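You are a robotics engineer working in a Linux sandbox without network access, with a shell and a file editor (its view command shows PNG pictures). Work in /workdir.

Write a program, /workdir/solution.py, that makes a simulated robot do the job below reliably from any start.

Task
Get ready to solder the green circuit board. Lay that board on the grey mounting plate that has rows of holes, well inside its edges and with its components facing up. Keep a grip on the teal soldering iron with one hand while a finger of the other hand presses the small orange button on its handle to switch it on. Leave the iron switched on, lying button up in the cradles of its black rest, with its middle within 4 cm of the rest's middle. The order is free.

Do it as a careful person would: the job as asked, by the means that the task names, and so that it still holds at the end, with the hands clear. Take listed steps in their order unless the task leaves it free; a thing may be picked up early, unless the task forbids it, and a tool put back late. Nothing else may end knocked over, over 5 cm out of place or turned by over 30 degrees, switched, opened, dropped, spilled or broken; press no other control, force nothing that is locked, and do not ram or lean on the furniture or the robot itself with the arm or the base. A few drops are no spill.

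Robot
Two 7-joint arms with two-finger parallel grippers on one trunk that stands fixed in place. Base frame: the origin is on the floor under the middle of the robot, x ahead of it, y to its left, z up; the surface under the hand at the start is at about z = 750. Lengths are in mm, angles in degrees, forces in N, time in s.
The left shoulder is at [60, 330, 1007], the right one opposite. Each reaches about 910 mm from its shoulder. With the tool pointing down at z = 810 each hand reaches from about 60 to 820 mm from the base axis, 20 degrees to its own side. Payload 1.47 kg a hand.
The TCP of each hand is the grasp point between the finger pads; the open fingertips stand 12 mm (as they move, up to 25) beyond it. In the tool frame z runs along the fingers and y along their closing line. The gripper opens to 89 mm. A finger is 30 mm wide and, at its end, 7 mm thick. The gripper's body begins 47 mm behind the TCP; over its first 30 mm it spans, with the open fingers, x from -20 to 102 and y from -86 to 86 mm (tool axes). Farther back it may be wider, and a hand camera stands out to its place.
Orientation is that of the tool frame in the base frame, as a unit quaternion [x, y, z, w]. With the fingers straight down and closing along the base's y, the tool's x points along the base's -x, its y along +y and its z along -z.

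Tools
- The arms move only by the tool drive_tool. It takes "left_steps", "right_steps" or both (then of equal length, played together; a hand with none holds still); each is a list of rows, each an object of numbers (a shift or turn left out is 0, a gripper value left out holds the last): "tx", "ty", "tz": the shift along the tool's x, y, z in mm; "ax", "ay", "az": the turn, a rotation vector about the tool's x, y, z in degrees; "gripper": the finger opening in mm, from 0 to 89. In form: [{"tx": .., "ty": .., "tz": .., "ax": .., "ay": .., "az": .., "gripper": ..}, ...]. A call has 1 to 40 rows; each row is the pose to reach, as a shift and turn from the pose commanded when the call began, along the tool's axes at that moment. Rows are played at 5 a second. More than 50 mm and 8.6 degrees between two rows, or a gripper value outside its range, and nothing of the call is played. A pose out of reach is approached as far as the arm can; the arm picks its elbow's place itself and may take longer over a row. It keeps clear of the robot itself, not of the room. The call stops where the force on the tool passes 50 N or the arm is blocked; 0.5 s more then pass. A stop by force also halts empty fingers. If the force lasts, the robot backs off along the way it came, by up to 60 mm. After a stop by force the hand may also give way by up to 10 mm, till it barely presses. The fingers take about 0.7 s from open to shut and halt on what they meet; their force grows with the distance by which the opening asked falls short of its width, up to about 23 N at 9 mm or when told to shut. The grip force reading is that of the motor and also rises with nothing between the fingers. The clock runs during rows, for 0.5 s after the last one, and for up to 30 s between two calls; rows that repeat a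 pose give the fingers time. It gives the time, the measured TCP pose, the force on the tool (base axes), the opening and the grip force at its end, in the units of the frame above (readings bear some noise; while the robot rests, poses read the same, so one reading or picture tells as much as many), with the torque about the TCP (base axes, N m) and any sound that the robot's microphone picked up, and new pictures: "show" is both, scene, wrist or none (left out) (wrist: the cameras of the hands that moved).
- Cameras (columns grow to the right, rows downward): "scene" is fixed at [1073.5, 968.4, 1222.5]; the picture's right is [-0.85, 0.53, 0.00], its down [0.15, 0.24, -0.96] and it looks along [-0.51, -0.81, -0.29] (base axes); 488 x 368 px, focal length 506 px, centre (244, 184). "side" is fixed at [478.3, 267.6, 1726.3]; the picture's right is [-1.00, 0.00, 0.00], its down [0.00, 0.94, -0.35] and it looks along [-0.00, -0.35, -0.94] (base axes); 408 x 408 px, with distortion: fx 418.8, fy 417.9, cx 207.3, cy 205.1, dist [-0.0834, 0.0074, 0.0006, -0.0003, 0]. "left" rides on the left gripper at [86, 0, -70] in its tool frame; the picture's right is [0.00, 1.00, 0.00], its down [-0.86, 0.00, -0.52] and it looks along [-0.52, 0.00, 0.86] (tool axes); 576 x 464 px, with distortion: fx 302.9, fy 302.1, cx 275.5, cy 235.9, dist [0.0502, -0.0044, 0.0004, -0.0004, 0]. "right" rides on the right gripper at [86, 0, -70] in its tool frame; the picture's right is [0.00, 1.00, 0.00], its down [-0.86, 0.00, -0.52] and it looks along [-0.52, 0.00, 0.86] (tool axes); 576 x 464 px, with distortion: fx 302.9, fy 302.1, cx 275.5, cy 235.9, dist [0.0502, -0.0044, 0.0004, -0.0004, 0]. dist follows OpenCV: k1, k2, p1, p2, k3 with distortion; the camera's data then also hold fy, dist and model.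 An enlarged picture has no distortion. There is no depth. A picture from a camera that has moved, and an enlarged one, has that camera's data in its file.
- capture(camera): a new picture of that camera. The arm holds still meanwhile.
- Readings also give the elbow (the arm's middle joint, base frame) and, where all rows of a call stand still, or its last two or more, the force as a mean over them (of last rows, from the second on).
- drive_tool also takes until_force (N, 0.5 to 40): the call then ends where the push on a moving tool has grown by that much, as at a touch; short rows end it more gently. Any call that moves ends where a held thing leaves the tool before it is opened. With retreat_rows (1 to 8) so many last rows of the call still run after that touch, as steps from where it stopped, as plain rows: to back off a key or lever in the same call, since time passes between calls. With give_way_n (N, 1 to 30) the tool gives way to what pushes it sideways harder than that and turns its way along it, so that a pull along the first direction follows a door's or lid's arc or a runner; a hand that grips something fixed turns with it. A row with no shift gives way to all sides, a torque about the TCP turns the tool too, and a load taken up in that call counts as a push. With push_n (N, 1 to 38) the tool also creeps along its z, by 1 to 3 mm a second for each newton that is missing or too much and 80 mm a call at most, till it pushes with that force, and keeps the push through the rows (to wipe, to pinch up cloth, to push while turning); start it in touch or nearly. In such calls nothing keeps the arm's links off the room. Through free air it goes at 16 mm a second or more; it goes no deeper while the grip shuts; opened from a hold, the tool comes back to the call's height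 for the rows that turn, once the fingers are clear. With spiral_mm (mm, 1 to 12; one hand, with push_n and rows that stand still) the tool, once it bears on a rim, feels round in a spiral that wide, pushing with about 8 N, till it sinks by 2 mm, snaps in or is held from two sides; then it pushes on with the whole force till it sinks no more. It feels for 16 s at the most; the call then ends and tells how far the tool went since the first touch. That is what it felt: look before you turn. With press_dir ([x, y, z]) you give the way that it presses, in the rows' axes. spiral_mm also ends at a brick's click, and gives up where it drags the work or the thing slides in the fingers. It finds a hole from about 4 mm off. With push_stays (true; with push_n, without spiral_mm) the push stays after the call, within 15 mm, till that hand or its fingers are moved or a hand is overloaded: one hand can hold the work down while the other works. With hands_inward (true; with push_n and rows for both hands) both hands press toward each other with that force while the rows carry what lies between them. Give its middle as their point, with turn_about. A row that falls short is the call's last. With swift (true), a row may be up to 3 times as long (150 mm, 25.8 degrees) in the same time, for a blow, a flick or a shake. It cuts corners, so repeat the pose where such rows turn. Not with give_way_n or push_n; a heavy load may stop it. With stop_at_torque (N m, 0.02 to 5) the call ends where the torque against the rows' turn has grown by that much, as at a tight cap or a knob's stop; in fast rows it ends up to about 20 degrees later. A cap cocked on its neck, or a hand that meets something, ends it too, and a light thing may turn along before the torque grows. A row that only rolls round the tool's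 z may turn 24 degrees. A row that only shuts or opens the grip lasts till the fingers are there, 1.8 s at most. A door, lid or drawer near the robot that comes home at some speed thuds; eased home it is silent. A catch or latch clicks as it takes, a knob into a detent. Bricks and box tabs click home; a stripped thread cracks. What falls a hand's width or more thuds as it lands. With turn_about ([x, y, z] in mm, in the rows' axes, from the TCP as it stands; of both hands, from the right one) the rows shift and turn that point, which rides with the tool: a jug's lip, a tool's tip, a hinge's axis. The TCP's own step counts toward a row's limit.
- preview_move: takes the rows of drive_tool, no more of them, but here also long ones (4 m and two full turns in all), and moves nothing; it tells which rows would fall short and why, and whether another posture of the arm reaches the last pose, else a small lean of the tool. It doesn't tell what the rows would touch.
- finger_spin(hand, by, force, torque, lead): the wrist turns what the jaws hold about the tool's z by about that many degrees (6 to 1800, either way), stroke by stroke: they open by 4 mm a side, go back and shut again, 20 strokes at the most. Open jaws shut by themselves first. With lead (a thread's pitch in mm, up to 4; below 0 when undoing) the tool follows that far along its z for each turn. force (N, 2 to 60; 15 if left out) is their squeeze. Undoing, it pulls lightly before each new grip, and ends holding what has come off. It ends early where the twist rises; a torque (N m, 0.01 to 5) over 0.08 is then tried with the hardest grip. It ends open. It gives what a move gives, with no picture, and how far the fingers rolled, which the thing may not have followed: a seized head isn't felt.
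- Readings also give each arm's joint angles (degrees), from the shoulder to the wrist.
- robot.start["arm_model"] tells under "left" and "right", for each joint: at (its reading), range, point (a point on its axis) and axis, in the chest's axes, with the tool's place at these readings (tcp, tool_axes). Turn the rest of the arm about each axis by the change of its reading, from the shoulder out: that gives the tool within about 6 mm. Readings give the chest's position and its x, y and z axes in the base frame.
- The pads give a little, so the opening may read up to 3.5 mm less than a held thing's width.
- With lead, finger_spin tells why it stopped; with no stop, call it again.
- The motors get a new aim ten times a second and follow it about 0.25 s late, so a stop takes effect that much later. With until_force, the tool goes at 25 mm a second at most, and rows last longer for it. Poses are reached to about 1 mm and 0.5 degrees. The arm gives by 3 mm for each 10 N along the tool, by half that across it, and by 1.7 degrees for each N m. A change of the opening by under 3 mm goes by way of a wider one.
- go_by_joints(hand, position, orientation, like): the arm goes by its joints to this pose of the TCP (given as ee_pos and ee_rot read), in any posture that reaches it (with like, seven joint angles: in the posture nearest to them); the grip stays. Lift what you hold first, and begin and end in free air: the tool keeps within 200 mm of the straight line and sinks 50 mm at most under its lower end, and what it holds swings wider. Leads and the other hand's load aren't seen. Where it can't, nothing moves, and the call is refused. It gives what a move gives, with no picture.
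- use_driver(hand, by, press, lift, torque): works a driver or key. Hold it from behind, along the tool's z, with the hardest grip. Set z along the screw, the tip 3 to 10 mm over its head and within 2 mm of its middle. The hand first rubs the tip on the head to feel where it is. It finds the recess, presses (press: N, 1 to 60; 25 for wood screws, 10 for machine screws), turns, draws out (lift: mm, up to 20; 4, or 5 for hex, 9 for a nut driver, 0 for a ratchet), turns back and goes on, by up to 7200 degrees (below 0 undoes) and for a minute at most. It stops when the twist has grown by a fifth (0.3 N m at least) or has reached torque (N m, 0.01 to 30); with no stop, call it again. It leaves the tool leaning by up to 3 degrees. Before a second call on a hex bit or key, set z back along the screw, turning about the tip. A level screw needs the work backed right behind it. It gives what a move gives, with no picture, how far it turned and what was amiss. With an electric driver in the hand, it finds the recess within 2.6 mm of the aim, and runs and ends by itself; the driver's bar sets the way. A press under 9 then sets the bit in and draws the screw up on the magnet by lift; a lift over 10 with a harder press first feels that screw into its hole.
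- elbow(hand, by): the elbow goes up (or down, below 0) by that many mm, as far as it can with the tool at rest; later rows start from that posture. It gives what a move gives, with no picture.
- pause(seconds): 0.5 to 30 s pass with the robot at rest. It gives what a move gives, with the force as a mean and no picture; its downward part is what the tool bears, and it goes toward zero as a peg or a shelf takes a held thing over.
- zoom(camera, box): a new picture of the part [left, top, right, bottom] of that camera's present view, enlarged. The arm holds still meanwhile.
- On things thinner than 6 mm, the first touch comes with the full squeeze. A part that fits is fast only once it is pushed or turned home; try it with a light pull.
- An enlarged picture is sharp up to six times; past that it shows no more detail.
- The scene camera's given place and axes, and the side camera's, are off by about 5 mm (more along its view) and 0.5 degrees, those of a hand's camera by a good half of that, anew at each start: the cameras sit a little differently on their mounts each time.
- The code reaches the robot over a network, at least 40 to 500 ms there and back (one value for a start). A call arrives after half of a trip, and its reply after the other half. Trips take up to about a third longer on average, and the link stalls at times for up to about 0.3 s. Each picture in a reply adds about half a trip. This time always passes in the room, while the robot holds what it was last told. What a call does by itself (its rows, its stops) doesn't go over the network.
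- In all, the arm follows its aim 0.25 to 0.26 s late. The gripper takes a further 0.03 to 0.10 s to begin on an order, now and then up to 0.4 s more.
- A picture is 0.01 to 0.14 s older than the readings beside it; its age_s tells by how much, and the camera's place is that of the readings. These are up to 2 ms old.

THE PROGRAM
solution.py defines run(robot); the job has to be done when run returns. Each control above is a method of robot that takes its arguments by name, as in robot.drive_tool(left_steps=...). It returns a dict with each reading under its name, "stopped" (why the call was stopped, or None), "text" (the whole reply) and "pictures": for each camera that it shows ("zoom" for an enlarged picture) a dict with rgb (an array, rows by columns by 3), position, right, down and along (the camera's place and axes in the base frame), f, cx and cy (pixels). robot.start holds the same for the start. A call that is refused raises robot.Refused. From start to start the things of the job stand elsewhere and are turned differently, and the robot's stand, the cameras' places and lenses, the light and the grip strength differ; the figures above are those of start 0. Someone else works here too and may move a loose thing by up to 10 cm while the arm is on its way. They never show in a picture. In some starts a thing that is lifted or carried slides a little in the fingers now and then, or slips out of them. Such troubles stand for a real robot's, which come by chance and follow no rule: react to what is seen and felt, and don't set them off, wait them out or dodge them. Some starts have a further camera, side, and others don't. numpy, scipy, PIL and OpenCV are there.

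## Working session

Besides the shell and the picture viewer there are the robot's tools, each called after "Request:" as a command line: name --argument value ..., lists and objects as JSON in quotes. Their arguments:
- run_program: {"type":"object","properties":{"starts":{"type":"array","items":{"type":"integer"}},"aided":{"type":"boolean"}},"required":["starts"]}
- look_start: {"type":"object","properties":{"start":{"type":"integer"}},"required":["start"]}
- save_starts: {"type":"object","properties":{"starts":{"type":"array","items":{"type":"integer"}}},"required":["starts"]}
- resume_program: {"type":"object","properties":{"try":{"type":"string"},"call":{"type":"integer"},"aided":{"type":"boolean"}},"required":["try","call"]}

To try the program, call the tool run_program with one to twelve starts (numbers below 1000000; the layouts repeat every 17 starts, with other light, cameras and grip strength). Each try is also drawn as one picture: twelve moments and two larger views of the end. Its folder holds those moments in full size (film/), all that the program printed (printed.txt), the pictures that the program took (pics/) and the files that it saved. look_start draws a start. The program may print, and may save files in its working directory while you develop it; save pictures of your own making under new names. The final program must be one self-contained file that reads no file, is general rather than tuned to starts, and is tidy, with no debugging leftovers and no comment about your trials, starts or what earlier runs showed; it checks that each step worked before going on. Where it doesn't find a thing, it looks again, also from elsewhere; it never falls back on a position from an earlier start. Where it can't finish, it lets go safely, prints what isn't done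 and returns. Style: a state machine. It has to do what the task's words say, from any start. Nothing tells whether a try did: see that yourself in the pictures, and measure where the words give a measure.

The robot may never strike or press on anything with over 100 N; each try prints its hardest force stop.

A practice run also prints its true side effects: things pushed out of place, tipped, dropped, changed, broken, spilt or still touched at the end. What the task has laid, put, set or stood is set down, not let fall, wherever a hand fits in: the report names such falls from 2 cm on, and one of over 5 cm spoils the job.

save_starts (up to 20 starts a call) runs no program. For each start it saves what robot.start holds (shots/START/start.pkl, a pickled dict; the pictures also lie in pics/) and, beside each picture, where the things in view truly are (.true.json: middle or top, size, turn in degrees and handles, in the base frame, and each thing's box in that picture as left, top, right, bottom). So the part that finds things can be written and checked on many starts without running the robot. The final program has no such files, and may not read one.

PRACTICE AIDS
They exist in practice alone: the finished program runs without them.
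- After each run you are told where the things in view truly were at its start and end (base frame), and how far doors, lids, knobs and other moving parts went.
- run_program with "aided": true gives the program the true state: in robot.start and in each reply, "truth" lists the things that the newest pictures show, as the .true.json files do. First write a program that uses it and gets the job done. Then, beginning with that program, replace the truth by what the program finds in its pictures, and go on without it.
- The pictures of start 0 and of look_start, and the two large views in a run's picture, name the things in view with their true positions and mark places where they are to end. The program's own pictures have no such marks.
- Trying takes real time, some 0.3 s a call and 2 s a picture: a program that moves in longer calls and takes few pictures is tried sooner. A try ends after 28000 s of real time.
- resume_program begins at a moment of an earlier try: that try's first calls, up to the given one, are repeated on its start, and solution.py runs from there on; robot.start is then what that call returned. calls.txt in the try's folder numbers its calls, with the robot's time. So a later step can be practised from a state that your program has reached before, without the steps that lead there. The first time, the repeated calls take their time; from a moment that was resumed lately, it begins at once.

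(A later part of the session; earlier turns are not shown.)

View /workdir/dev/v.png

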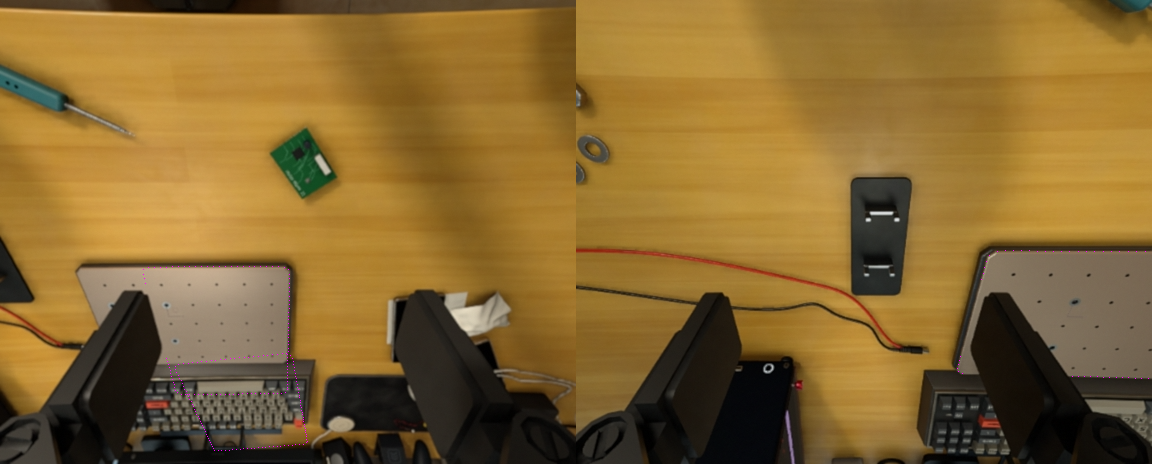

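```bash
cd /workdir && ls && ls dev src runs && wc -l src/* && cat src/a_vision.py src/b_find.py
```

```text
__pycache__
dev
pics
runs
shots
solution.py
src
start0
dev:
base.py
build.py
cat.py
endsheet.py
f1.py
f2.py
f3.py
f4.py
lg.sh
lib.py
list.py
m1.py
other.py
pics.py
s0.png
s1.png
s2.png
s3.png
s4.png
s5.png
sheet.py
sheet2.py
src_v1
t1.py
t10.py
t11.py
t12.py
t13.py
t14.py
t2.py
t3.py
t4.py
t5.py
t6.py
t7.py
t8.py
t9.py
v.png
v2.png
wrap.py
x_blind.py
x_drop.py
x_drop2.py
x_press.py
x_roll.py

runs:
002_start0
003_start0
004_start0
005_start0
006_start0
007_start0
008_start0
009_start0
010_start0
011_start1
011_start2
011_start3
011_start4
011_start5
011_start6
011_start7
011_start8
012_start10
012_start9
013_start2
013_start7
014_start12
014_start14
015_start13
015_start15
016_start11
016_start16
016_start3
017_start1
017_start16
017_start5
017_start8
018_start0
018_start16
018_start8
019_start17
019_start18
019_start19
019_start20
019_start21
019_start22
019_start23
019_start24
019_start25
019_start26
020_start1034
020_start2035
020_start27
020_start28
020_start29
020_start30
020_start3036
020_start31
020_start32
020_start33
020_start4037
020_start5038
021_start1
021_start7

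src:
a_vision.py
b_find.py
c_hands.py
d_job.py
  305 src/a_vision.py
  185 src/b_find.py
  192 src/c_hands.py
  501 src/d_job.py
 1183 total
"""Lay the circuit board on its plate, switch the soldering iron on and lay it in its rest.

Lengths are in mm, angles in degrees, forces in N; places are in the robot's base frame.
"""
from collections import Counter
from contextlib import suppress
from dataclasses import dataclass, replace
from enum import Enum, auto
from itertools import islice, product

import cv2
import numpy as np
from scipy.optimize import least_squares
from scipy.spatial.distance import cdist
from scipy.spatial.transform import Rotation

# ---------------------------------------------------------------------------- geometry

UP = np.array([0.0, 0.0, 1.0])
BENCH_Z = 750.0


def wrap(angle):
    return (angle + 180.0) % 360.0 - 180.0


def heading(yaw):
    return np.array([np.cos(np.radians(yaw)), np.sin(np.radians(yaw)), 0.0])


def bearing(vector):
    return np.degrees(np.arctan2(vector[1], vector[0]))


def turn(axes, angles):
    return Rotation.from_euler(axes, angles, degrees=True)


class Pose:
    """A place and an orientation; `a * b` chains them."""

    def __init__(self, p, r=None):
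        self.p = np.array(p, float)
        self.r = Rotation.identity() if r is None else r

    def __mul__(self, other):
        return Pose(self.apply(other.p), self.r * other.r)

    def apply(self, points):
        return self.r.apply(points) + self.p

    def inverse(self):
        return Pose(-self.r.inv().apply(self.p), self.r.inv())

    def shifted(self, by):
        return Pose(self.p + by, self.r)

    def axis(self, index):
        return self.r.as_matrix()[:, index]

    @property
    def yaw(self):
        return bearing(self.axis(0))


def level(p, yaw):
    return Pose(p, turn("z", yaw))


HALF_TURN = level((0, 0, 0), 180)


def gap(a, b):
    """The distance and the angle between two poses."""
    return np.linalg.norm(a.p - b.p), np.degrees((a.r.inv() * b.r).magnitude())


def near(a, b, distance, angle):
    return all(np.less(gap(a, b), (distance, angle)))


def hanging(yaw, lean=0.0, roll=0.0):
    """A tool that points down with its camera toward `yaw`; `lean` swings the fingers to that side."""
    return turn("z", yaw) * turn("XYX", (180, lean, roll))


def yaw_and_tilt(rotation):
    """A tool's orientation as a yaw, and a rotation vector (tool axes) that tilts it from hanging."""
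    down = rotation.inv().apply(-UP)
    axis = np.cross(down, UP)
    sine = np.linalg.norm(axis)
    tilt = axis / max(sine, 1e-9) * np.arctan2(sine, down[2])
    return bearing((rotation * Rotation.from_rotvec(-tilt)).apply((1, 0, 0))), tilt


def box(xs, ys, zs):
    return np.array(list(product(xs, ys, zs)), float)


def rounded_slab(length, width, thickness, radius):
    """Corner points of a slab with rounded corners whose top is centred on the origin."""
    x, y = length / 2 - radius, width / 2 - radius
    ring = [radius * heading(angle) for angle in range(0, 360, 30)]
    return np.array([c + r for c in box((-x, x), (-y, y), (-thickness, 0)) for r in ring])


def rounded_bar(length, side, radius):
    """Corner points of a square bar with rounded edges, centred on the origin."""
    x, y = length / 2 - radius, side / 2 - radius
    ball = box(*[(-1, -0.4, 0, 0.4, 1)] * 3)
    ball = ball[np.abs(ball).max(axis=1) == 1]
    ball *= radius / np.linalg.norm(ball, axis=1, keepdims=True)
    return np.array([c + b for c in box((-x, x), (-y, y), (-y, y)) for b in ball if (c * b >= 0).all()])


# ---------------------------------------------------------------------------- the things

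@dataclass(frozen=True, eq=False)
class Kind:
    name: str
    colour: str
    length: float
    width: float
    height: float           # of the origin above what the thing lies on
    corners: np.ndarray     # of the convex part whose outline is looked for
    blocks: tuple           # the room that it takes: (least x, greatest x, half width, top) for each block
    slack: float = 1.5      # pixels by which the outline that is seen may differ

    def contains(self, points):
        """Whether any of the points (thing's axes) lies in or under the thing."""
        x, y, z = points.T
        return any(((x > x0) & (x < x1) & (np.abs(y) < half) & (z < top)).any() for x0, x1, half, top in self.blocks)

    def footprint(self):
        """Points (thing's axes) spread over the ground that the thing covers."""
        return np.vstack([box(np.linspace(x0, x1, 12), np.linspace(-half, half, 8), (0,))
                          for x0, x1, half, _ in self.blocks])


# The board's and the plate's origins are the middles of their top faces.
BOARD = Kind("circuit board", "green", 70, 50, 9, box((-35, 35), (-25, 25), (-1.6, 0)), ((-35, 35, 25, 11),))
PLATE = Kind("mounting plate", "grey", 295, 205, 16, rounded_slab(295, 205, 0, 12), ((-151, 151, 104, 0),), 3.5)
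BOARD_FACE = box(range(-30, 31, 2), range(-20, 21, 2), (0,))
HOLES = box(39.3 * np.arange(-3, 4), 39.3 * np.arange(-2, 3), (0,))

# The iron's origin is the middle of its handle; x runs to the tip, z through the button's face.
IRON = Kind("soldering iron", "teal", 114, 18, 9, rounded_bar(114, 18, 5), ((-57, 57, 9, 11), (57, 127, 4, 4)))
BUTTON = np.array([-25.0, 0.0, 10.5])
LAMP = np.array([12.5, 0.0, 9.0])
IRON_MIDDLE = np.array([34.5, 0.0, 0.0])
SHAFT = box((57, 127), (-3.5, 3.5), (-3.5, 3.5))

# The rest's origin is the middle of its base's top; x runs to the end that has no cradle.
CRADLES_X = (-44.0, 20.0)
CRADLE_FLOOR, CRADLE_TOP = 16.0, 30.0
CRADLE_EDGES = np.vstack([box(CRADLES_X, (-13, 13), (CRADLE_TOP,)), box(CRADLES_X, (-6, 0, 6), (CRADLE_FLOOR,))])
REST = Kind("iron rest", "black", 150, 60, 4, rounded_slab(150, 60, 4, 7),
            ((-75, 75, 30, 0), *((x - 4, x + 4, 17, CRADLE_TOP) for x in CRADLES_X)))


# ---------------------------------------------------------------------------- pictures

WOOD = np.array([200.0, 150.0, 65.0])


def fingertip(opening):
    """How far the fingertips stand beyond the grasp point."""
    return np.interp(opening, (0, 20, 40, 55, 70, 89), (24.6, 25.2, 24.2, 22.0, 18.8, 12.5))


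def finger_parts(opening):
    """Convex pieces, in tool axes, that cover both fingers and their links."""
    inner, tip = opening / 2, fingertip(opening)
    pieces = [box((-15.5, 15.5), (inner, inner + 7), (tip, tip - 45)),
              box((-9, 9), (inner + 6, inner + 14), (tip - 7, tip - 45)),
              np.vstack([box((-19, 19), (inner + 1, inner + 19), (tip - 40, tip - 55)),
                         box((-19, 19), (10, inner + 45), (-47, -60))])]
    return [piece * (1, side, 1) for piece in pieces for side in (-1, 1)]


def sample(image, pixels):
    """Values of an image at pixels given as an array of shape (..., 2)."""
    grid = np.asarray(pixels, np.float32)
    flat = grid.reshape(-1, grid.shape[-2] if grid.ndim > 1 else 1, 2)
    values = cv2.remap(image, flat, None, cv2.INTER_LINEAR)
    return values.reshape(grid.shape[:-1] + image.shape[2:])


class View:
    """A hand camera's picture, with its colours scaled so that the bench has a standard tone."""

    def __init__(self, picture, tool, opening, mount_error):
        self.tool, self.opening = tool, opening
        self.position = picture["position"] + tool.r.apply(mount_error)
        self.axes = np.array([picture["right"], picture["down"], picture["along"]])
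        self.matrix = np.array([[picture["f"], 0, picture["cx"]],
                                [0, picture.get("fy", picture["f"]), picture["cy"]], [0, 0, 1]])
        self.distortion = np.array(picture.get("dist", np.zeros(5)), float)

        raw = cv2.GaussianBlur(picture["rgb"].astype(np.float32), (0, 0), 0.7)
        red, green, blue = cv2.split(raw)
        wood = (green > 60) & (blue < 0.68 * green) & (red > 0.95 * green) & (red < 1.8 * green)
        tone = np.median(raw[wood], axis=0) if wood.mean() > 0.02 else WOOD
        self.rgb = raw * (WOOD / np.maximum(tone, 10)).astype(np.float32)
        red, green, blue = cv2.split(self.rgb)
        self.brightness = green / np.float32(WOOD[1])
        self.redness = np.log((red + 8) / (green + 8))
        self.blueness = np.log((blue + 8) / (green + 8))
        self.not_wood = (blue + green - 2 * red) / 500
        self.paleness = blue / 300
        self.warmth = red - green

        self.clear = np.zeros(raw.shape[:2], np.float32)
        self.clear[2:-2, 2:-2] = 1
        for part in finger_parts(opening):
            self.hide(tool.apply(part))

    def project(self, points):
        local = (np.asarray(points, float) - self.position) @ self.axes.T
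        xy = np.clip(local[..., :2] / np.maximum(local[..., 2:], 1.0), -2, 2)
        x, y = xy[..., 0], xy[..., 1]
        k1, k2, p1, p2, k3 = self.distortion
        r2 = np.minimum(x * x + y * y, 3.0)
        radial = 1 + r2 * (k1 + r2 * (k2 + r2 * k3))
        bent = np.stack([x * radial + 2 * p1 * x * y + p2 * (r2 + 2 * x * x),
                         y * radial + 2 * p2 * x * y + p1 * (r2 + 2 * y * y)], axis=-1)
        return bent * np.diag(self.matrix)[:2] + self.matrix[:2, 2]

    def hide(self, points):
        """Disregard the pixels that a convex body covers."""
        if ((points - self.position) @ self.axes[2]).min() > 5:
            mask = np.zeros(self.clear.shape, np.uint8)
            cv2.fillConvexPoly(mask, cv2.convexHull(np.rint(self.project(points)).astype(np.int32)), 1)
            self.clear[cv2.dilate(mask, np.ones((5, 5), np.uint8)) > 0] = 0

    def colour(self, name):
        """The pixels that have one of the things' colours."""
        light, red, blue = self.brightness, self.redness, self.blueness
        if name == "green":
            return (red < -0.05) & (blue < -0.12) & (light > 0.12)
        if name == "teal":
            return (red < -0.15) & (blue > -0.2) & (blue < 0.38) & (light > 0.15)
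        if name == "black":
            return (light < 0.7) & (blue > -0.4) & (red > -0.45)
        return (light > 0.45) & (blue > -0.45) & (red > -0.1)


def find_edges(image, pixels, normals, reach):
    """The sharpest fall of `image` along each normal: its distance in pixels and its depth."""
    steps = np.arange(-reach - 1.5, reach + 1.6, 0.5)
    profiles = sample(image, pixels[:, None] + normals[:, None] * steps[None, :, None])
    falls = profiles[:, :-4] - profiles[:, 4:]
    steps = steps[2:-2]
    best = np.argmax((falls * (1 - 0.3 * np.abs(steps) / reach))[:, 1:-1], axis=1) + 1
    before, peak, after = (falls[np.arange(len(best)), best + k] for k in (-1, 0, 1))
    fraction = np.clip(0.5 * (after - before) / np.maximum(2 * peak - before - after, 1e-6), -0.5, 0.5)
    return steps[best] + 0.5 * fraction, peak


def edge_normals(view, points, along, outward):
    """Pixels of points on an outline, with the unit normals that lead out of it."""
    pixels = view.project(points)
    normals = (view.project(points + 0.05 * along) - pixels)[:, ::-1] * (1, -1)
    normals /= np.maximum(np.linalg.norm(normals, axis=1, keepdims=True), 1e-9)
    side = np.sum(normals * (view.project(points + outward) - pixels), axis=1)
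    return pixels, normals * np.where(side < 0, -1, 1)[:, None]


def finger_edges(opening):
    """Points on the outlines of the open fingertips, each with its line's direction and a way outward."""
    inner, tip = opening / 2 + 0.6, fingertip(opening) - 0.7
    lines = [((14.8, inner + 2.5, tip), (14.8, inner + 5.2, tip), (0, 0, 1), 5),
             ((14.8, inner + 7.6, tip - 1.5), (14.8, inner + 7.6, tip - 10), (0, 1, 0), 8),
             ((11, inner, tip), (-10, inner, tip), (0, -1, 0), 10),
             ((-14.4, inner, tip - 5), (-14.4, inner, tip - 16), (0, -1, 0), 5)]
    rows = [np.array([point, np.subtract(end, start), outward]) * (1, side, 1)
            for start, end, outward, count in lines for point in np.linspace(start, end, count) for side in (-1, 1)]
    return np.array(rows).transpose(1, 0, 2)


def measure_mount(view):
    """How far the camera sits from where the view assumes it (tool axes), and a weight for that."""
    points, along, outward = (view.tool.r.apply(part) for part in finger_edges(view.opening))
    points = points + view.tool.p
    darkness = -np.sqrt(view.brightness + 0.02)
    normals = edge_normals(view, points, along, outward)[1]

    def seen_at(error):
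        return view.project(points - np.asarray(error)[..., None, :] @ view.axes)

    errors = box(np.arange(-7, 7.1), np.arange(-7, 7.1), np.arange(-12, 12.1, 2))
    pixels = seen_at(errors)
    contrast = sample(darkness, pixels - 2 * normals) - sample(darkness, pixels + 2 * normals)
    error = errors[np.argmax(np.clip(contrast, -0.1, 0.3).sum(axis=1))]
    for reach in (4, 2):
        pixels = seen_at(error)
        distance, depth = find_edges(darkness, pixels, normals, reach)
        edges, good = pixels + normals * distance[:, None], depth > 0.1
        if good.sum() < 20:
            return np.zeros(3), 0.0
        fit = least_squares(lambda e: np.sum((seen_at(e) - edges) * normals, axis=1)[good],
                            error, loss="cauchy", f_scale=0.5)
        error = fit.x
    share = np.sum(np.abs(fit.fun) < 1.0) / len(points)
    return view.tool.r.inv().apply(error @ view.axes), max(0.0, share - 0.6)


# ---------------------------------------------------------------------------- finding the things

FLAT = (30, 30, 0.1, 0.05, 0.05, 20)        # how far a fit may stray: shifts, then turns, in the thing's axes
LOOSE = (30, 30, 15, 20, 15, 20)
IN_HAND = (8, 0.5, 5, 0.3, 8, 0.3)
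EDGE_BIAS = 0.2                             # pixels by which blur moves a dark thing's edge inward


@dataclass
class Fit:
    pose: Pose
    match: float        # share of the visible outline that lies on an edge
    spread: float       # expected error at the thing's ends

    @property
    def good(self):
        return self.match > 0.72 and self.spread < 6.0


def rough_places(view, kind, count=3):
    """The poses on the bench at which a rectangle of the thing's size best covers its colour."""
    cell = max(3.0, kind.width / 15)
    xs, ys = np.arange(150, 1000, cell), np.arange(-700, 750, cell)
    plan = np.stack(np.meshgrid(xs, ys, [BENCH_Z + kind.height], indexing="ij"), axis=-1)[:, :, 0]
    pixels = view.project(plan)
    evidence = sample(view.clear * (2 * view.colour(kind.colour).astype(np.float32) - 1), pixels)

    reach = int(np.hypot(kind.length, kind.width) / 2 / cell) + 5
    dx, dy = np.mgrid[-reach:reach + 1, -reach:reach + 1] * cell
    best, best_yaw = np.zeros_like(evidence), np.zeros_like(evidence)
    for yaw in range(0, 180, 5):
        cos, sin = heading(yaw)[:2]
        along, across = np.abs(dx * cos + dy * sin), np.abs(dy * cos - dx * sin)
        outside = np.maximum(along - kind.length / 2, across - kind.width / 2)
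        inside, ring = outside < 0, (outside > cell) & (outside < 4 * cell)
        template = (inside / inside.sum() - 0.5 * ring / ring.sum()).astype(np.float32)
        score = cv2.matchTemplate(np.pad(evidence, reach), template, cv2.TM_CCORR)
        best_yaw[score > best] = yaw
        np.maximum(best, score, out=best)

    places = []
    while len(places) < count and best.max() > 0.4:
        index = np.unravel_index(np.argmax(best), best.shape)
        places.append(level(plan[index], best_yaw[index]))
        best[np.linalg.norm(plan - plan[index], axis=-1) < kind.length * 0.7] = -1
    return places


def outline(view, kind, pose, count=120):
    """Points (thing's axes) spread over the outline that a view sees, with their pixels and normals."""
    rays = pose.apply(kind.corners) - view.position
    shadow = rays[:, :2] / np.maximum(-rays[:, 2:], 1.0)
    loop = kind.corners[cv2.convexHull(shadow.astype(np.float32) * 1000, returnPoints=False)[:, 0]]
    sides = np.roll(loop, -1, axis=0) - loop
    lengths = np.linalg.norm(sides, axis=1)
    way = (np.arange(count) + 0.5) * lengths.sum() / count
    side = np.searchsorted(np.cumsum(lengths), way)
    along = sides[side] / lengths[side, None]
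    points = loop[side] + along * (way - (np.cumsum(lengths) - lengths)[side])[:, None]
    outward = 0.02 * (points - kind.corners.mean(axis=0))
    pixels, normals = edge_normals(view, pose.apply(points), pose.r.apply(along), pose.r.apply(outward))
    visible = (sample(view.clear, pixels - 2 * normals) > 0.99) & (sample(view.clear, pixels + 2 * normals) > 0.99)
    return points[visible], pixels[visible], normals[visible]


def edge_image(view, kind, pose):
    """An image in which the thing is brighter than what it lies on."""
    if kind is PLATE:
        return view.paleness
    if kind is BOARD and pose.p[2] > BENCH_Z + PLATE.height:
        return view.rgb[..., 0] / -400
    return view.not_wood


def fit_outline(view, kind, start, freedom):
    """Move a pose until the thing's outline lies on the edges in a view."""
    def pose_at(change):
        return start * Pose(change[:3], Rotation.from_rotvec(change[3:], degrees=True))

    def misses(change):
        return np.sum((view.project(pose_at(change).apply(points)) - edges) * normals, axis=1)

    image = edge_image(view, kind, start)
    change, prior = np.zeros(6), np.diag(1.0 / np.square(freedom))
    for reach in (14, 8, 4, 3):
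        points, pixels, normals = outline(view, kind, pose_at(change))
        if len(points) < 10:
            return Fit(start, 0.0, np.inf)
        distance, depth = find_edges(image, pixels, normals, reach)
        edges, sharp = pixels + normals * (distance[:, None] + EDGE_BIAS), depth > 0.05
        for _ in range(5):
            miss = misses(change)
            slopes = np.array([(misses(change + 0.05 * step) - miss) / 0.05 for step in np.eye(6)]).T
            weights = 0.5 * sharp / (1 + (miss * 4 / reach) ** 2) ** 2
            normal = slopes.T @ (slopes * weights[:, None]) + prior
            change = change - np.linalg.solve(normal, slopes.T @ (weights * miss) + prior @ change)
    errors = np.sqrt(np.diag(np.linalg.inv(normal)))
    spread = np.linalg.norm(np.r_[errors[:3], np.radians(errors[4:]) * kind.length / 2])
    return Fit(pose_at(change), np.mean(sharp & (np.abs(misses(change)) < kind.slack)), spread)


def fit_askew(view, kind, start):
    """Fit a thing that may lie at any slant; the match is marked down for that freedom."""
    starts = [start * Pose((0, 0, 0), turn("x", roll)) for roll in ((0, 45) if kind is IRON else (0,))]
    fits = [fit_outline(view, kind, fit_outline(view, kind, pose, LOOSE).pose, LOOSE) for pose in starts]
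    fit = max(fits, key=lambda option: option.match)
    if kind is IRON:    # grips and marks are reckoned from the side that faces up
        fit.pose = Pose(fit.pose.p, turn("ZY", fit.pose.r.as_euler("ZYX", degrees=True)[:2]))
    return replace(fit, match=fit.match - 0.08)


def disc(radius, rings=3):
    """Points that fill a level disc."""
    return np.array([radius * (ring + 1) / rings * heading(angle + 15 * ring)
                     for ring in range(rings) for angle in range(0, 360, 30)])


def read(view, image, points):
    """Values of one of a view's images at those of the points that the view sees."""
    pixels = view.project(points)
    return sample(np.float32(image), pixels)[sample(view.clear, pixels) > 0.99]


def button_shows(view, iron):
    """Whether the button's place is clearly redder than the handle beside it."""
    on = read(view, view.redness, iron.apply(BUTTON + disc(2.5)))
    off = read(view, view.redness, iron.apply(box((-36, -34, -16, -14), (-2, 0, 2), (9,))))
    return len(on) >= 18 and len(off) >= 3 and np.median(on) - np.median(off) > 0.3


def lamp_shows_lit(view, iron):
    """Whether a red spot glows on the handle at or near the power lamp's place."""
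    warmth = read(view, view.warmth, iron.apply(LAMP + box(np.arange(-9, 9.1, 0.5), np.arange(-3, 3.1, 0.5), (0,))))
    return len(warmth) > 100 and np.sum(warmth > max(np.median(warmth), 0) + 28) >= 12


def components_show(view, board):
    """Whether something stands out from the board's green."""
    green = read(view, view.colour("green"), board.apply(BOARD_FACE))
    return len(green) > 0 and green.mean() < 0.97


def shaft_contrast(view, iron):
    """How much the shaft's place differs in colour from the ground on both sides of it."""
    lines = [read(view, view.rgb, iron.apply(box(range(63, 90, 2), (y,), (0,)))) for y in (0, -9, 9)]
    if min(map(len, lines)) < 5:
        return 0.0
    shaft, *sides = (np.median(line, axis=0) for line in lines)
    return min(np.linalg.norm(shaft - side) for side in sides) / 255


def cradle_contrast(view, rest):
    """How much the bright edges of the cradles stand out at the places where they should be."""
    detail = view.paleness - cv2.morphologyEx(view.paleness, cv2.MORPH_OPEN, np.ones((15, 15), np.uint8))
    values = read(view, cv2.dilate(detail, np.ones((3, 3), np.uint8)), rest.apply(CRADLE_EDGES))
    return np.sum(np.minimum(values, 0.25)) / len(CRADLE_EDGES)


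def hole_share(view, plate):
    """The share of the places in the plate's grid near which there is a dark dot."""
    darker = cv2.morphologyEx(view.brightness, cv2.MORPH_BLACKHAT, np.ones((9, 9), np.uint8))
    patches = [read(view, darker, plate.apply(hole + disc(10, 6))) for hole in HOLES]
    return np.mean([patch.max() > 0.1 for patch in patches if len(patch) > 60] or [0.0])


def identify(view, kind, pose, last):
    """The pose turned the right way round, or None if the thing's own marks aren't there."""
    ways = [pose, pose * HALF_TURN]
    if last is not None:
        ways.sort(key=lambda way: gap(way, last)[1])
    if kind is PLATE:
        return ways[0] if hole_share(view, pose) > 0.5 else None
    if kind is BOARD:
        green = read(view, view.colour("green"), pose.apply(BOARD_FACE))
        return ways[0] if len(green) and green.mean() > 0.25 else None
    if kind is REST and last is not None and near(ways[0], last, 120, 45):
        return ways[0]
    with_button = [way for way in ways if kind is IRON and button_shows(view, way)]
    if len(with_button) == 1:
        return with_button[0]
    contrast = shaft_contrast if kind is IRON else cradle_contrast
    best = max(ways, key=lambda way: contrast(view, way))
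    return best if contrast(view, best) > 0.12 else None
```

```bash
cd /workdir && cat src/c_hands.py; cat dev/build.py; cat dev/t2.py
```

```text
# ---------------------------------------------------------------------------- the hands

OPEN = 89.0
CAMERA = np.array([86.0, 0.0, -70.0])       # in tool axes
CLEAR_SIGHT = np.array([-0.29, 0.0, 0.96])  # the middle of the view that the fingers leave free
WRIST = np.array([0.0, 0.0, -247.0])
SAFE_Z = 860.0                              # an empty hand at this height is above all loose things


class Trouble(Exception):
    """A step didn't go as it should."""


@dataclass
class Grip:
    pose: Pose      # of the tool, in the thing's axes
    width: float


class Link:
    """The robot, with its newest readings."""

    def __init__(self, robot):
        self.robot, self.readings = robot, dict(robot.start)

    def call(self, control, **arguments):
        try:
            reply = getattr(self.robot, control)(**arguments)
        except self.robot.Refused as refusal:
            raise Trouble(f"{control} was refused: {refusal}") from refusal
        self.readings.update(reply)
        return reply


class Hand:
    """One arm with its gripper and camera."""

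    def __init__(self, link, name):
        self.link, self.name = link, name
        self.side = 1 if name == "left" else -1
        start = link.readings
        self.shoulder = np.add(start["chest position"], start["arm_model"][name]["point"][0])
        self.aim = self.pose
        self.load = None            # the kind of thing held
        self.hold = None            # the grip on it
        self.mount_errors = [(np.zeros(3), 1e-3)]

    @property
    def pose(self):
        readings = self.link.readings
        return Pose(readings[f"{self.name}_ee_pos"], Rotation.from_quat(readings[f"{self.name}_ee_rot"]))

    @property
    def opening(self):
        return self.link.readings[f"{self.name}_grip_width"]

    @property
    def load_pose(self):
        return self.pose * self.hold.pose.inverse()

    # ---- seeing

    def view(self, picture):
        """A picture of this hand's camera, corrected for how the camera sits on its mount."""
        if self.opening > OPEN - 2:
            self.mount_errors.append(measure_mount(View(picture, self.pose, self.opening, np.zeros(3))))
        errors, weights = zip(*self.mount_errors)
        return View(picture, self.pose, self.opening, np.average(errors, axis=0, weights=np.square(weights)))

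    def look(self):
        return self.view(self.link.call("capture", camera=self.name)["pictures"][self.name])

    def viewpoint(self, point, distance, swing=0.0):
        """A pose from which the camera has a free view of a point."""
        away = (point - self.shoulder)[:2]
        rotation = hanging(bearing(away) + swing, np.clip((np.linalg.norm(away) - 400) / 12, 0, 22))
        return Pose(point - rotation.apply(CAMERA + distance * CLEAR_SIGHT), rotation)

    # ---- planning

    def winding(self, pose):
        """About how far the wrist is turned from the middle of its range at a pose."""
        return wrap(yaw_and_tilt(pose.r)[0] - bearing(pose.apply(WRIST) - self.shoulder))

    def stretch(self, pose):
        return np.linalg.norm((pose.apply(WRIST) - self.shoulder)[:2])

    def route(self, goal):
        """The pose at each share of the way to a goal, and the way's length and angle."""
        start = self.aim
        (yaw, tilt), (goal_yaw, goal_tilt) = yaw_and_tilt(start.r), yaw_and_tilt(goal.r)
        twist = wrap(goal_yaw - yaw)
        if abs(twist) > 20:
            joint = self.side * self.link.readings[f"{self.name}_joint angles"][6]
            wound = joint + wrap(self.winding(start) - joint)
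            twist += 360 * round((self.winding(goal) - wound - twist) / 360)

        def pose_at(share):
            rotation = hanging(yaw + share * twist) * Rotation.from_rotvec(tilt + share * (goal_tilt - tilt))
            return Pose(start.p + share * (goal.p - start.p), rotation)

        return pose_at, np.linalg.norm(goal.p - start.p), abs(twist) + np.degrees(np.linalg.norm(goal_tilt - tilt))

    def rows(self, poses, opening=None):
        """Poses as the robot takes them: shifts and turns from the commanded pose, with no jump in the turns."""
        rows, last = [], np.zeros(3)
        for pose in poses:
            step = self.aim.inverse() * pose
            short = step.r.as_rotvec(degrees=True)
            long = short * (1 - 360 / max(np.linalg.norm(short), 1e-9)) if short.any() else short
            last = short if np.linalg.norm(short - last) <= np.linalg.norm(long - last) else long
            rows.append(dict(zip(("tx", "ty", "tz", "ax", "ay", "az"), np.r_[step.p, last].tolist())))
            if opening is not None:
                rows[-1]["gripper"] = float(opening)
        return {f"{self.name}_steps": rows}

    def can_reach(self, goal, *then):
        pose_at = self.route(goal)[0]
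        poses = [pose_at(share) for share in np.linspace(0, 1, 9)[1:]] + list(then)
        return "every row is in reach" in self.link.call("preview_move", **self.rows(poses))["text"]

    # ---- moving

    def drive(self, poses, opening=None, **options):
        """Play poses as rows; tells why the robot stopped early, if it did."""
        stopped = self.link.call("drive_tool", **self.rows(poses, opening), **options)["stopped"] or ""
        goal, reached = poses[-1], self.pose
        if stopped or not near(goal, reached, 3, 1.5):
            self.aim = reached
        else:
            miss = goal.inverse() * reached
            self.aim = goal * Pose(0.2 * miss.p, Rotation.from_rotvec(0.2 * miss.r.as_rotvec()))
        slipped = "left the tool" in stopped
        self.check_load(slipped)
        return "" if slipped else stopped

    def check_load(self, slipped=False):
        if self.load and (slipped or self.opening < self.hold.width - 5):
            name = self.load.name
            self.release()
            raise Trouble(f"the {name} is no longer in the {self.name} hand")

    def move(self, goal, opening=None):
        """Go to a pose through free air, starting and ending gently."""
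        pace, spin = (20, 6) if self.load else (45, 8.2)
        for _ in range(6):
            pose_at, length, angle = self.route(goal)
            needed = np.pi / 2 * max(length / pace, angle / spin, 1)
            part = min(1.0, 38 / needed, 170 / max(angle, 1))
            shares = part * (1 - np.cos(np.linspace(0, np.pi, int(np.ceil(part * needed)) + 1)[1:])) / 2
            stopped = self.drive([pose_at(share) for share in shares] + [pose_at(part)], opening)
            if stopped:
                raise Trouble(f"the {self.name} hand was stopped: {stopped}")
            if near(goal, self.pose, 3, 1.5):
                return
        raise Trouble(f"the {self.name} hand can't get to {np.round(goal.p)}")

    def feel(self, goal, force, pace, rebound=0.0):
        """Go slowly toward a pose till the tool meets something, then up by `rebound`; tells whether it met it."""
        pose_at, length, angle = self.route(goal)
        count = int(np.clip(np.ceil(max(length / pace, angle / 2)), 1, 37))
        poses = [pose_at(share) for share in np.linspace(0, 1, count + 1)[1:]] + [goal]
        if rebound:
            return bool(self.drive(poses + [goal.shifted(rebound * UP)] * 2, until_force=force, retreat_rows=2))
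        return bool(self.drive(poses, until_force=force))

    def grasp(self, kind, pose, width):
        """Shut the fingers on a thing at a known pose."""
        self.drive([self.aim] * 3, 0)
        found = self.opening
        if not -5 < found - width < 9:
            self.release()
            raise Trouble(f"the {self.name} hand shut to {found:.0f} mm, which isn't the {kind.name}")
        self.load, self.hold = kind, Grip(pose.inverse() * self.pose, width)

    def release(self):
        self.load = None
        self.drive([self.aim] * 3, min(self.opening + 16, OPEN))

    def rise(self):
        """Take the empty hand straight up to where it can travel."""
        if self.aim.p[2] < SAFE_Z - 25:
            self.move(self.aim.shifted((SAFE_Z - self.aim.p[2]) * UP))

    def park(self):
        """Take the empty hand out of the other's way, high above the bench."""
        home = Pose(self.shoulder + (350, 70 * self.side, -40), hanging(0))
        if not near(home, self.pose, 10, 5):
            self.rise()
            self.move(home, OPEN)
import glob,sys
s=''.join(open(f).read() for f in sorted(glob.glob('/workdir/src/*.py')))
if len(sys.argv)>1:
    s+=open('/workdir/dev/wrap.py').read()
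    for f in sys.argv[2:]: s+=open(f).read()
open('/workdir/solution.py','w').write(s)
compile(s,'s','exec')
exec(open('dev/lib.py').read())
t0=time.time()
for s in range(17):
    T=start_truth(s); line=f'{s} '
    for h in ('left','right'):
        v=start_view(s,h); B=Bench(); line+=' || '
        for k in (PLATE,REST,BOARD,IRON):
            if B.spot(v,k):
                p=B.places[k]; e=np.linalg.norm(p.p-T[k].p); a=wrap(p.yaw-T[k].yaw)
                if k in (PLATE,BOARD): a=wrap(2*a)/2
                line+=f' {k.name.split()[-1]} {e:.0f}/{a:.0f}'+(' BAD' if e>8 or abs(a)>4 else '')
                if k is IRON: line+=f' sh[{shaft_contrast(v,p):.2f} {shaft_contrast(v,p*HALF_TURN):.2f}] b{int(button_shows(v,p))} l{int(lamp_shows_lit(v,p))}'
                if k is BOARD: line+=f' g{read(v,v.colour("green"),p.apply(BOARD_FACE)).mean():.2f}'
    print(line)
print(time.time()-t0)
```

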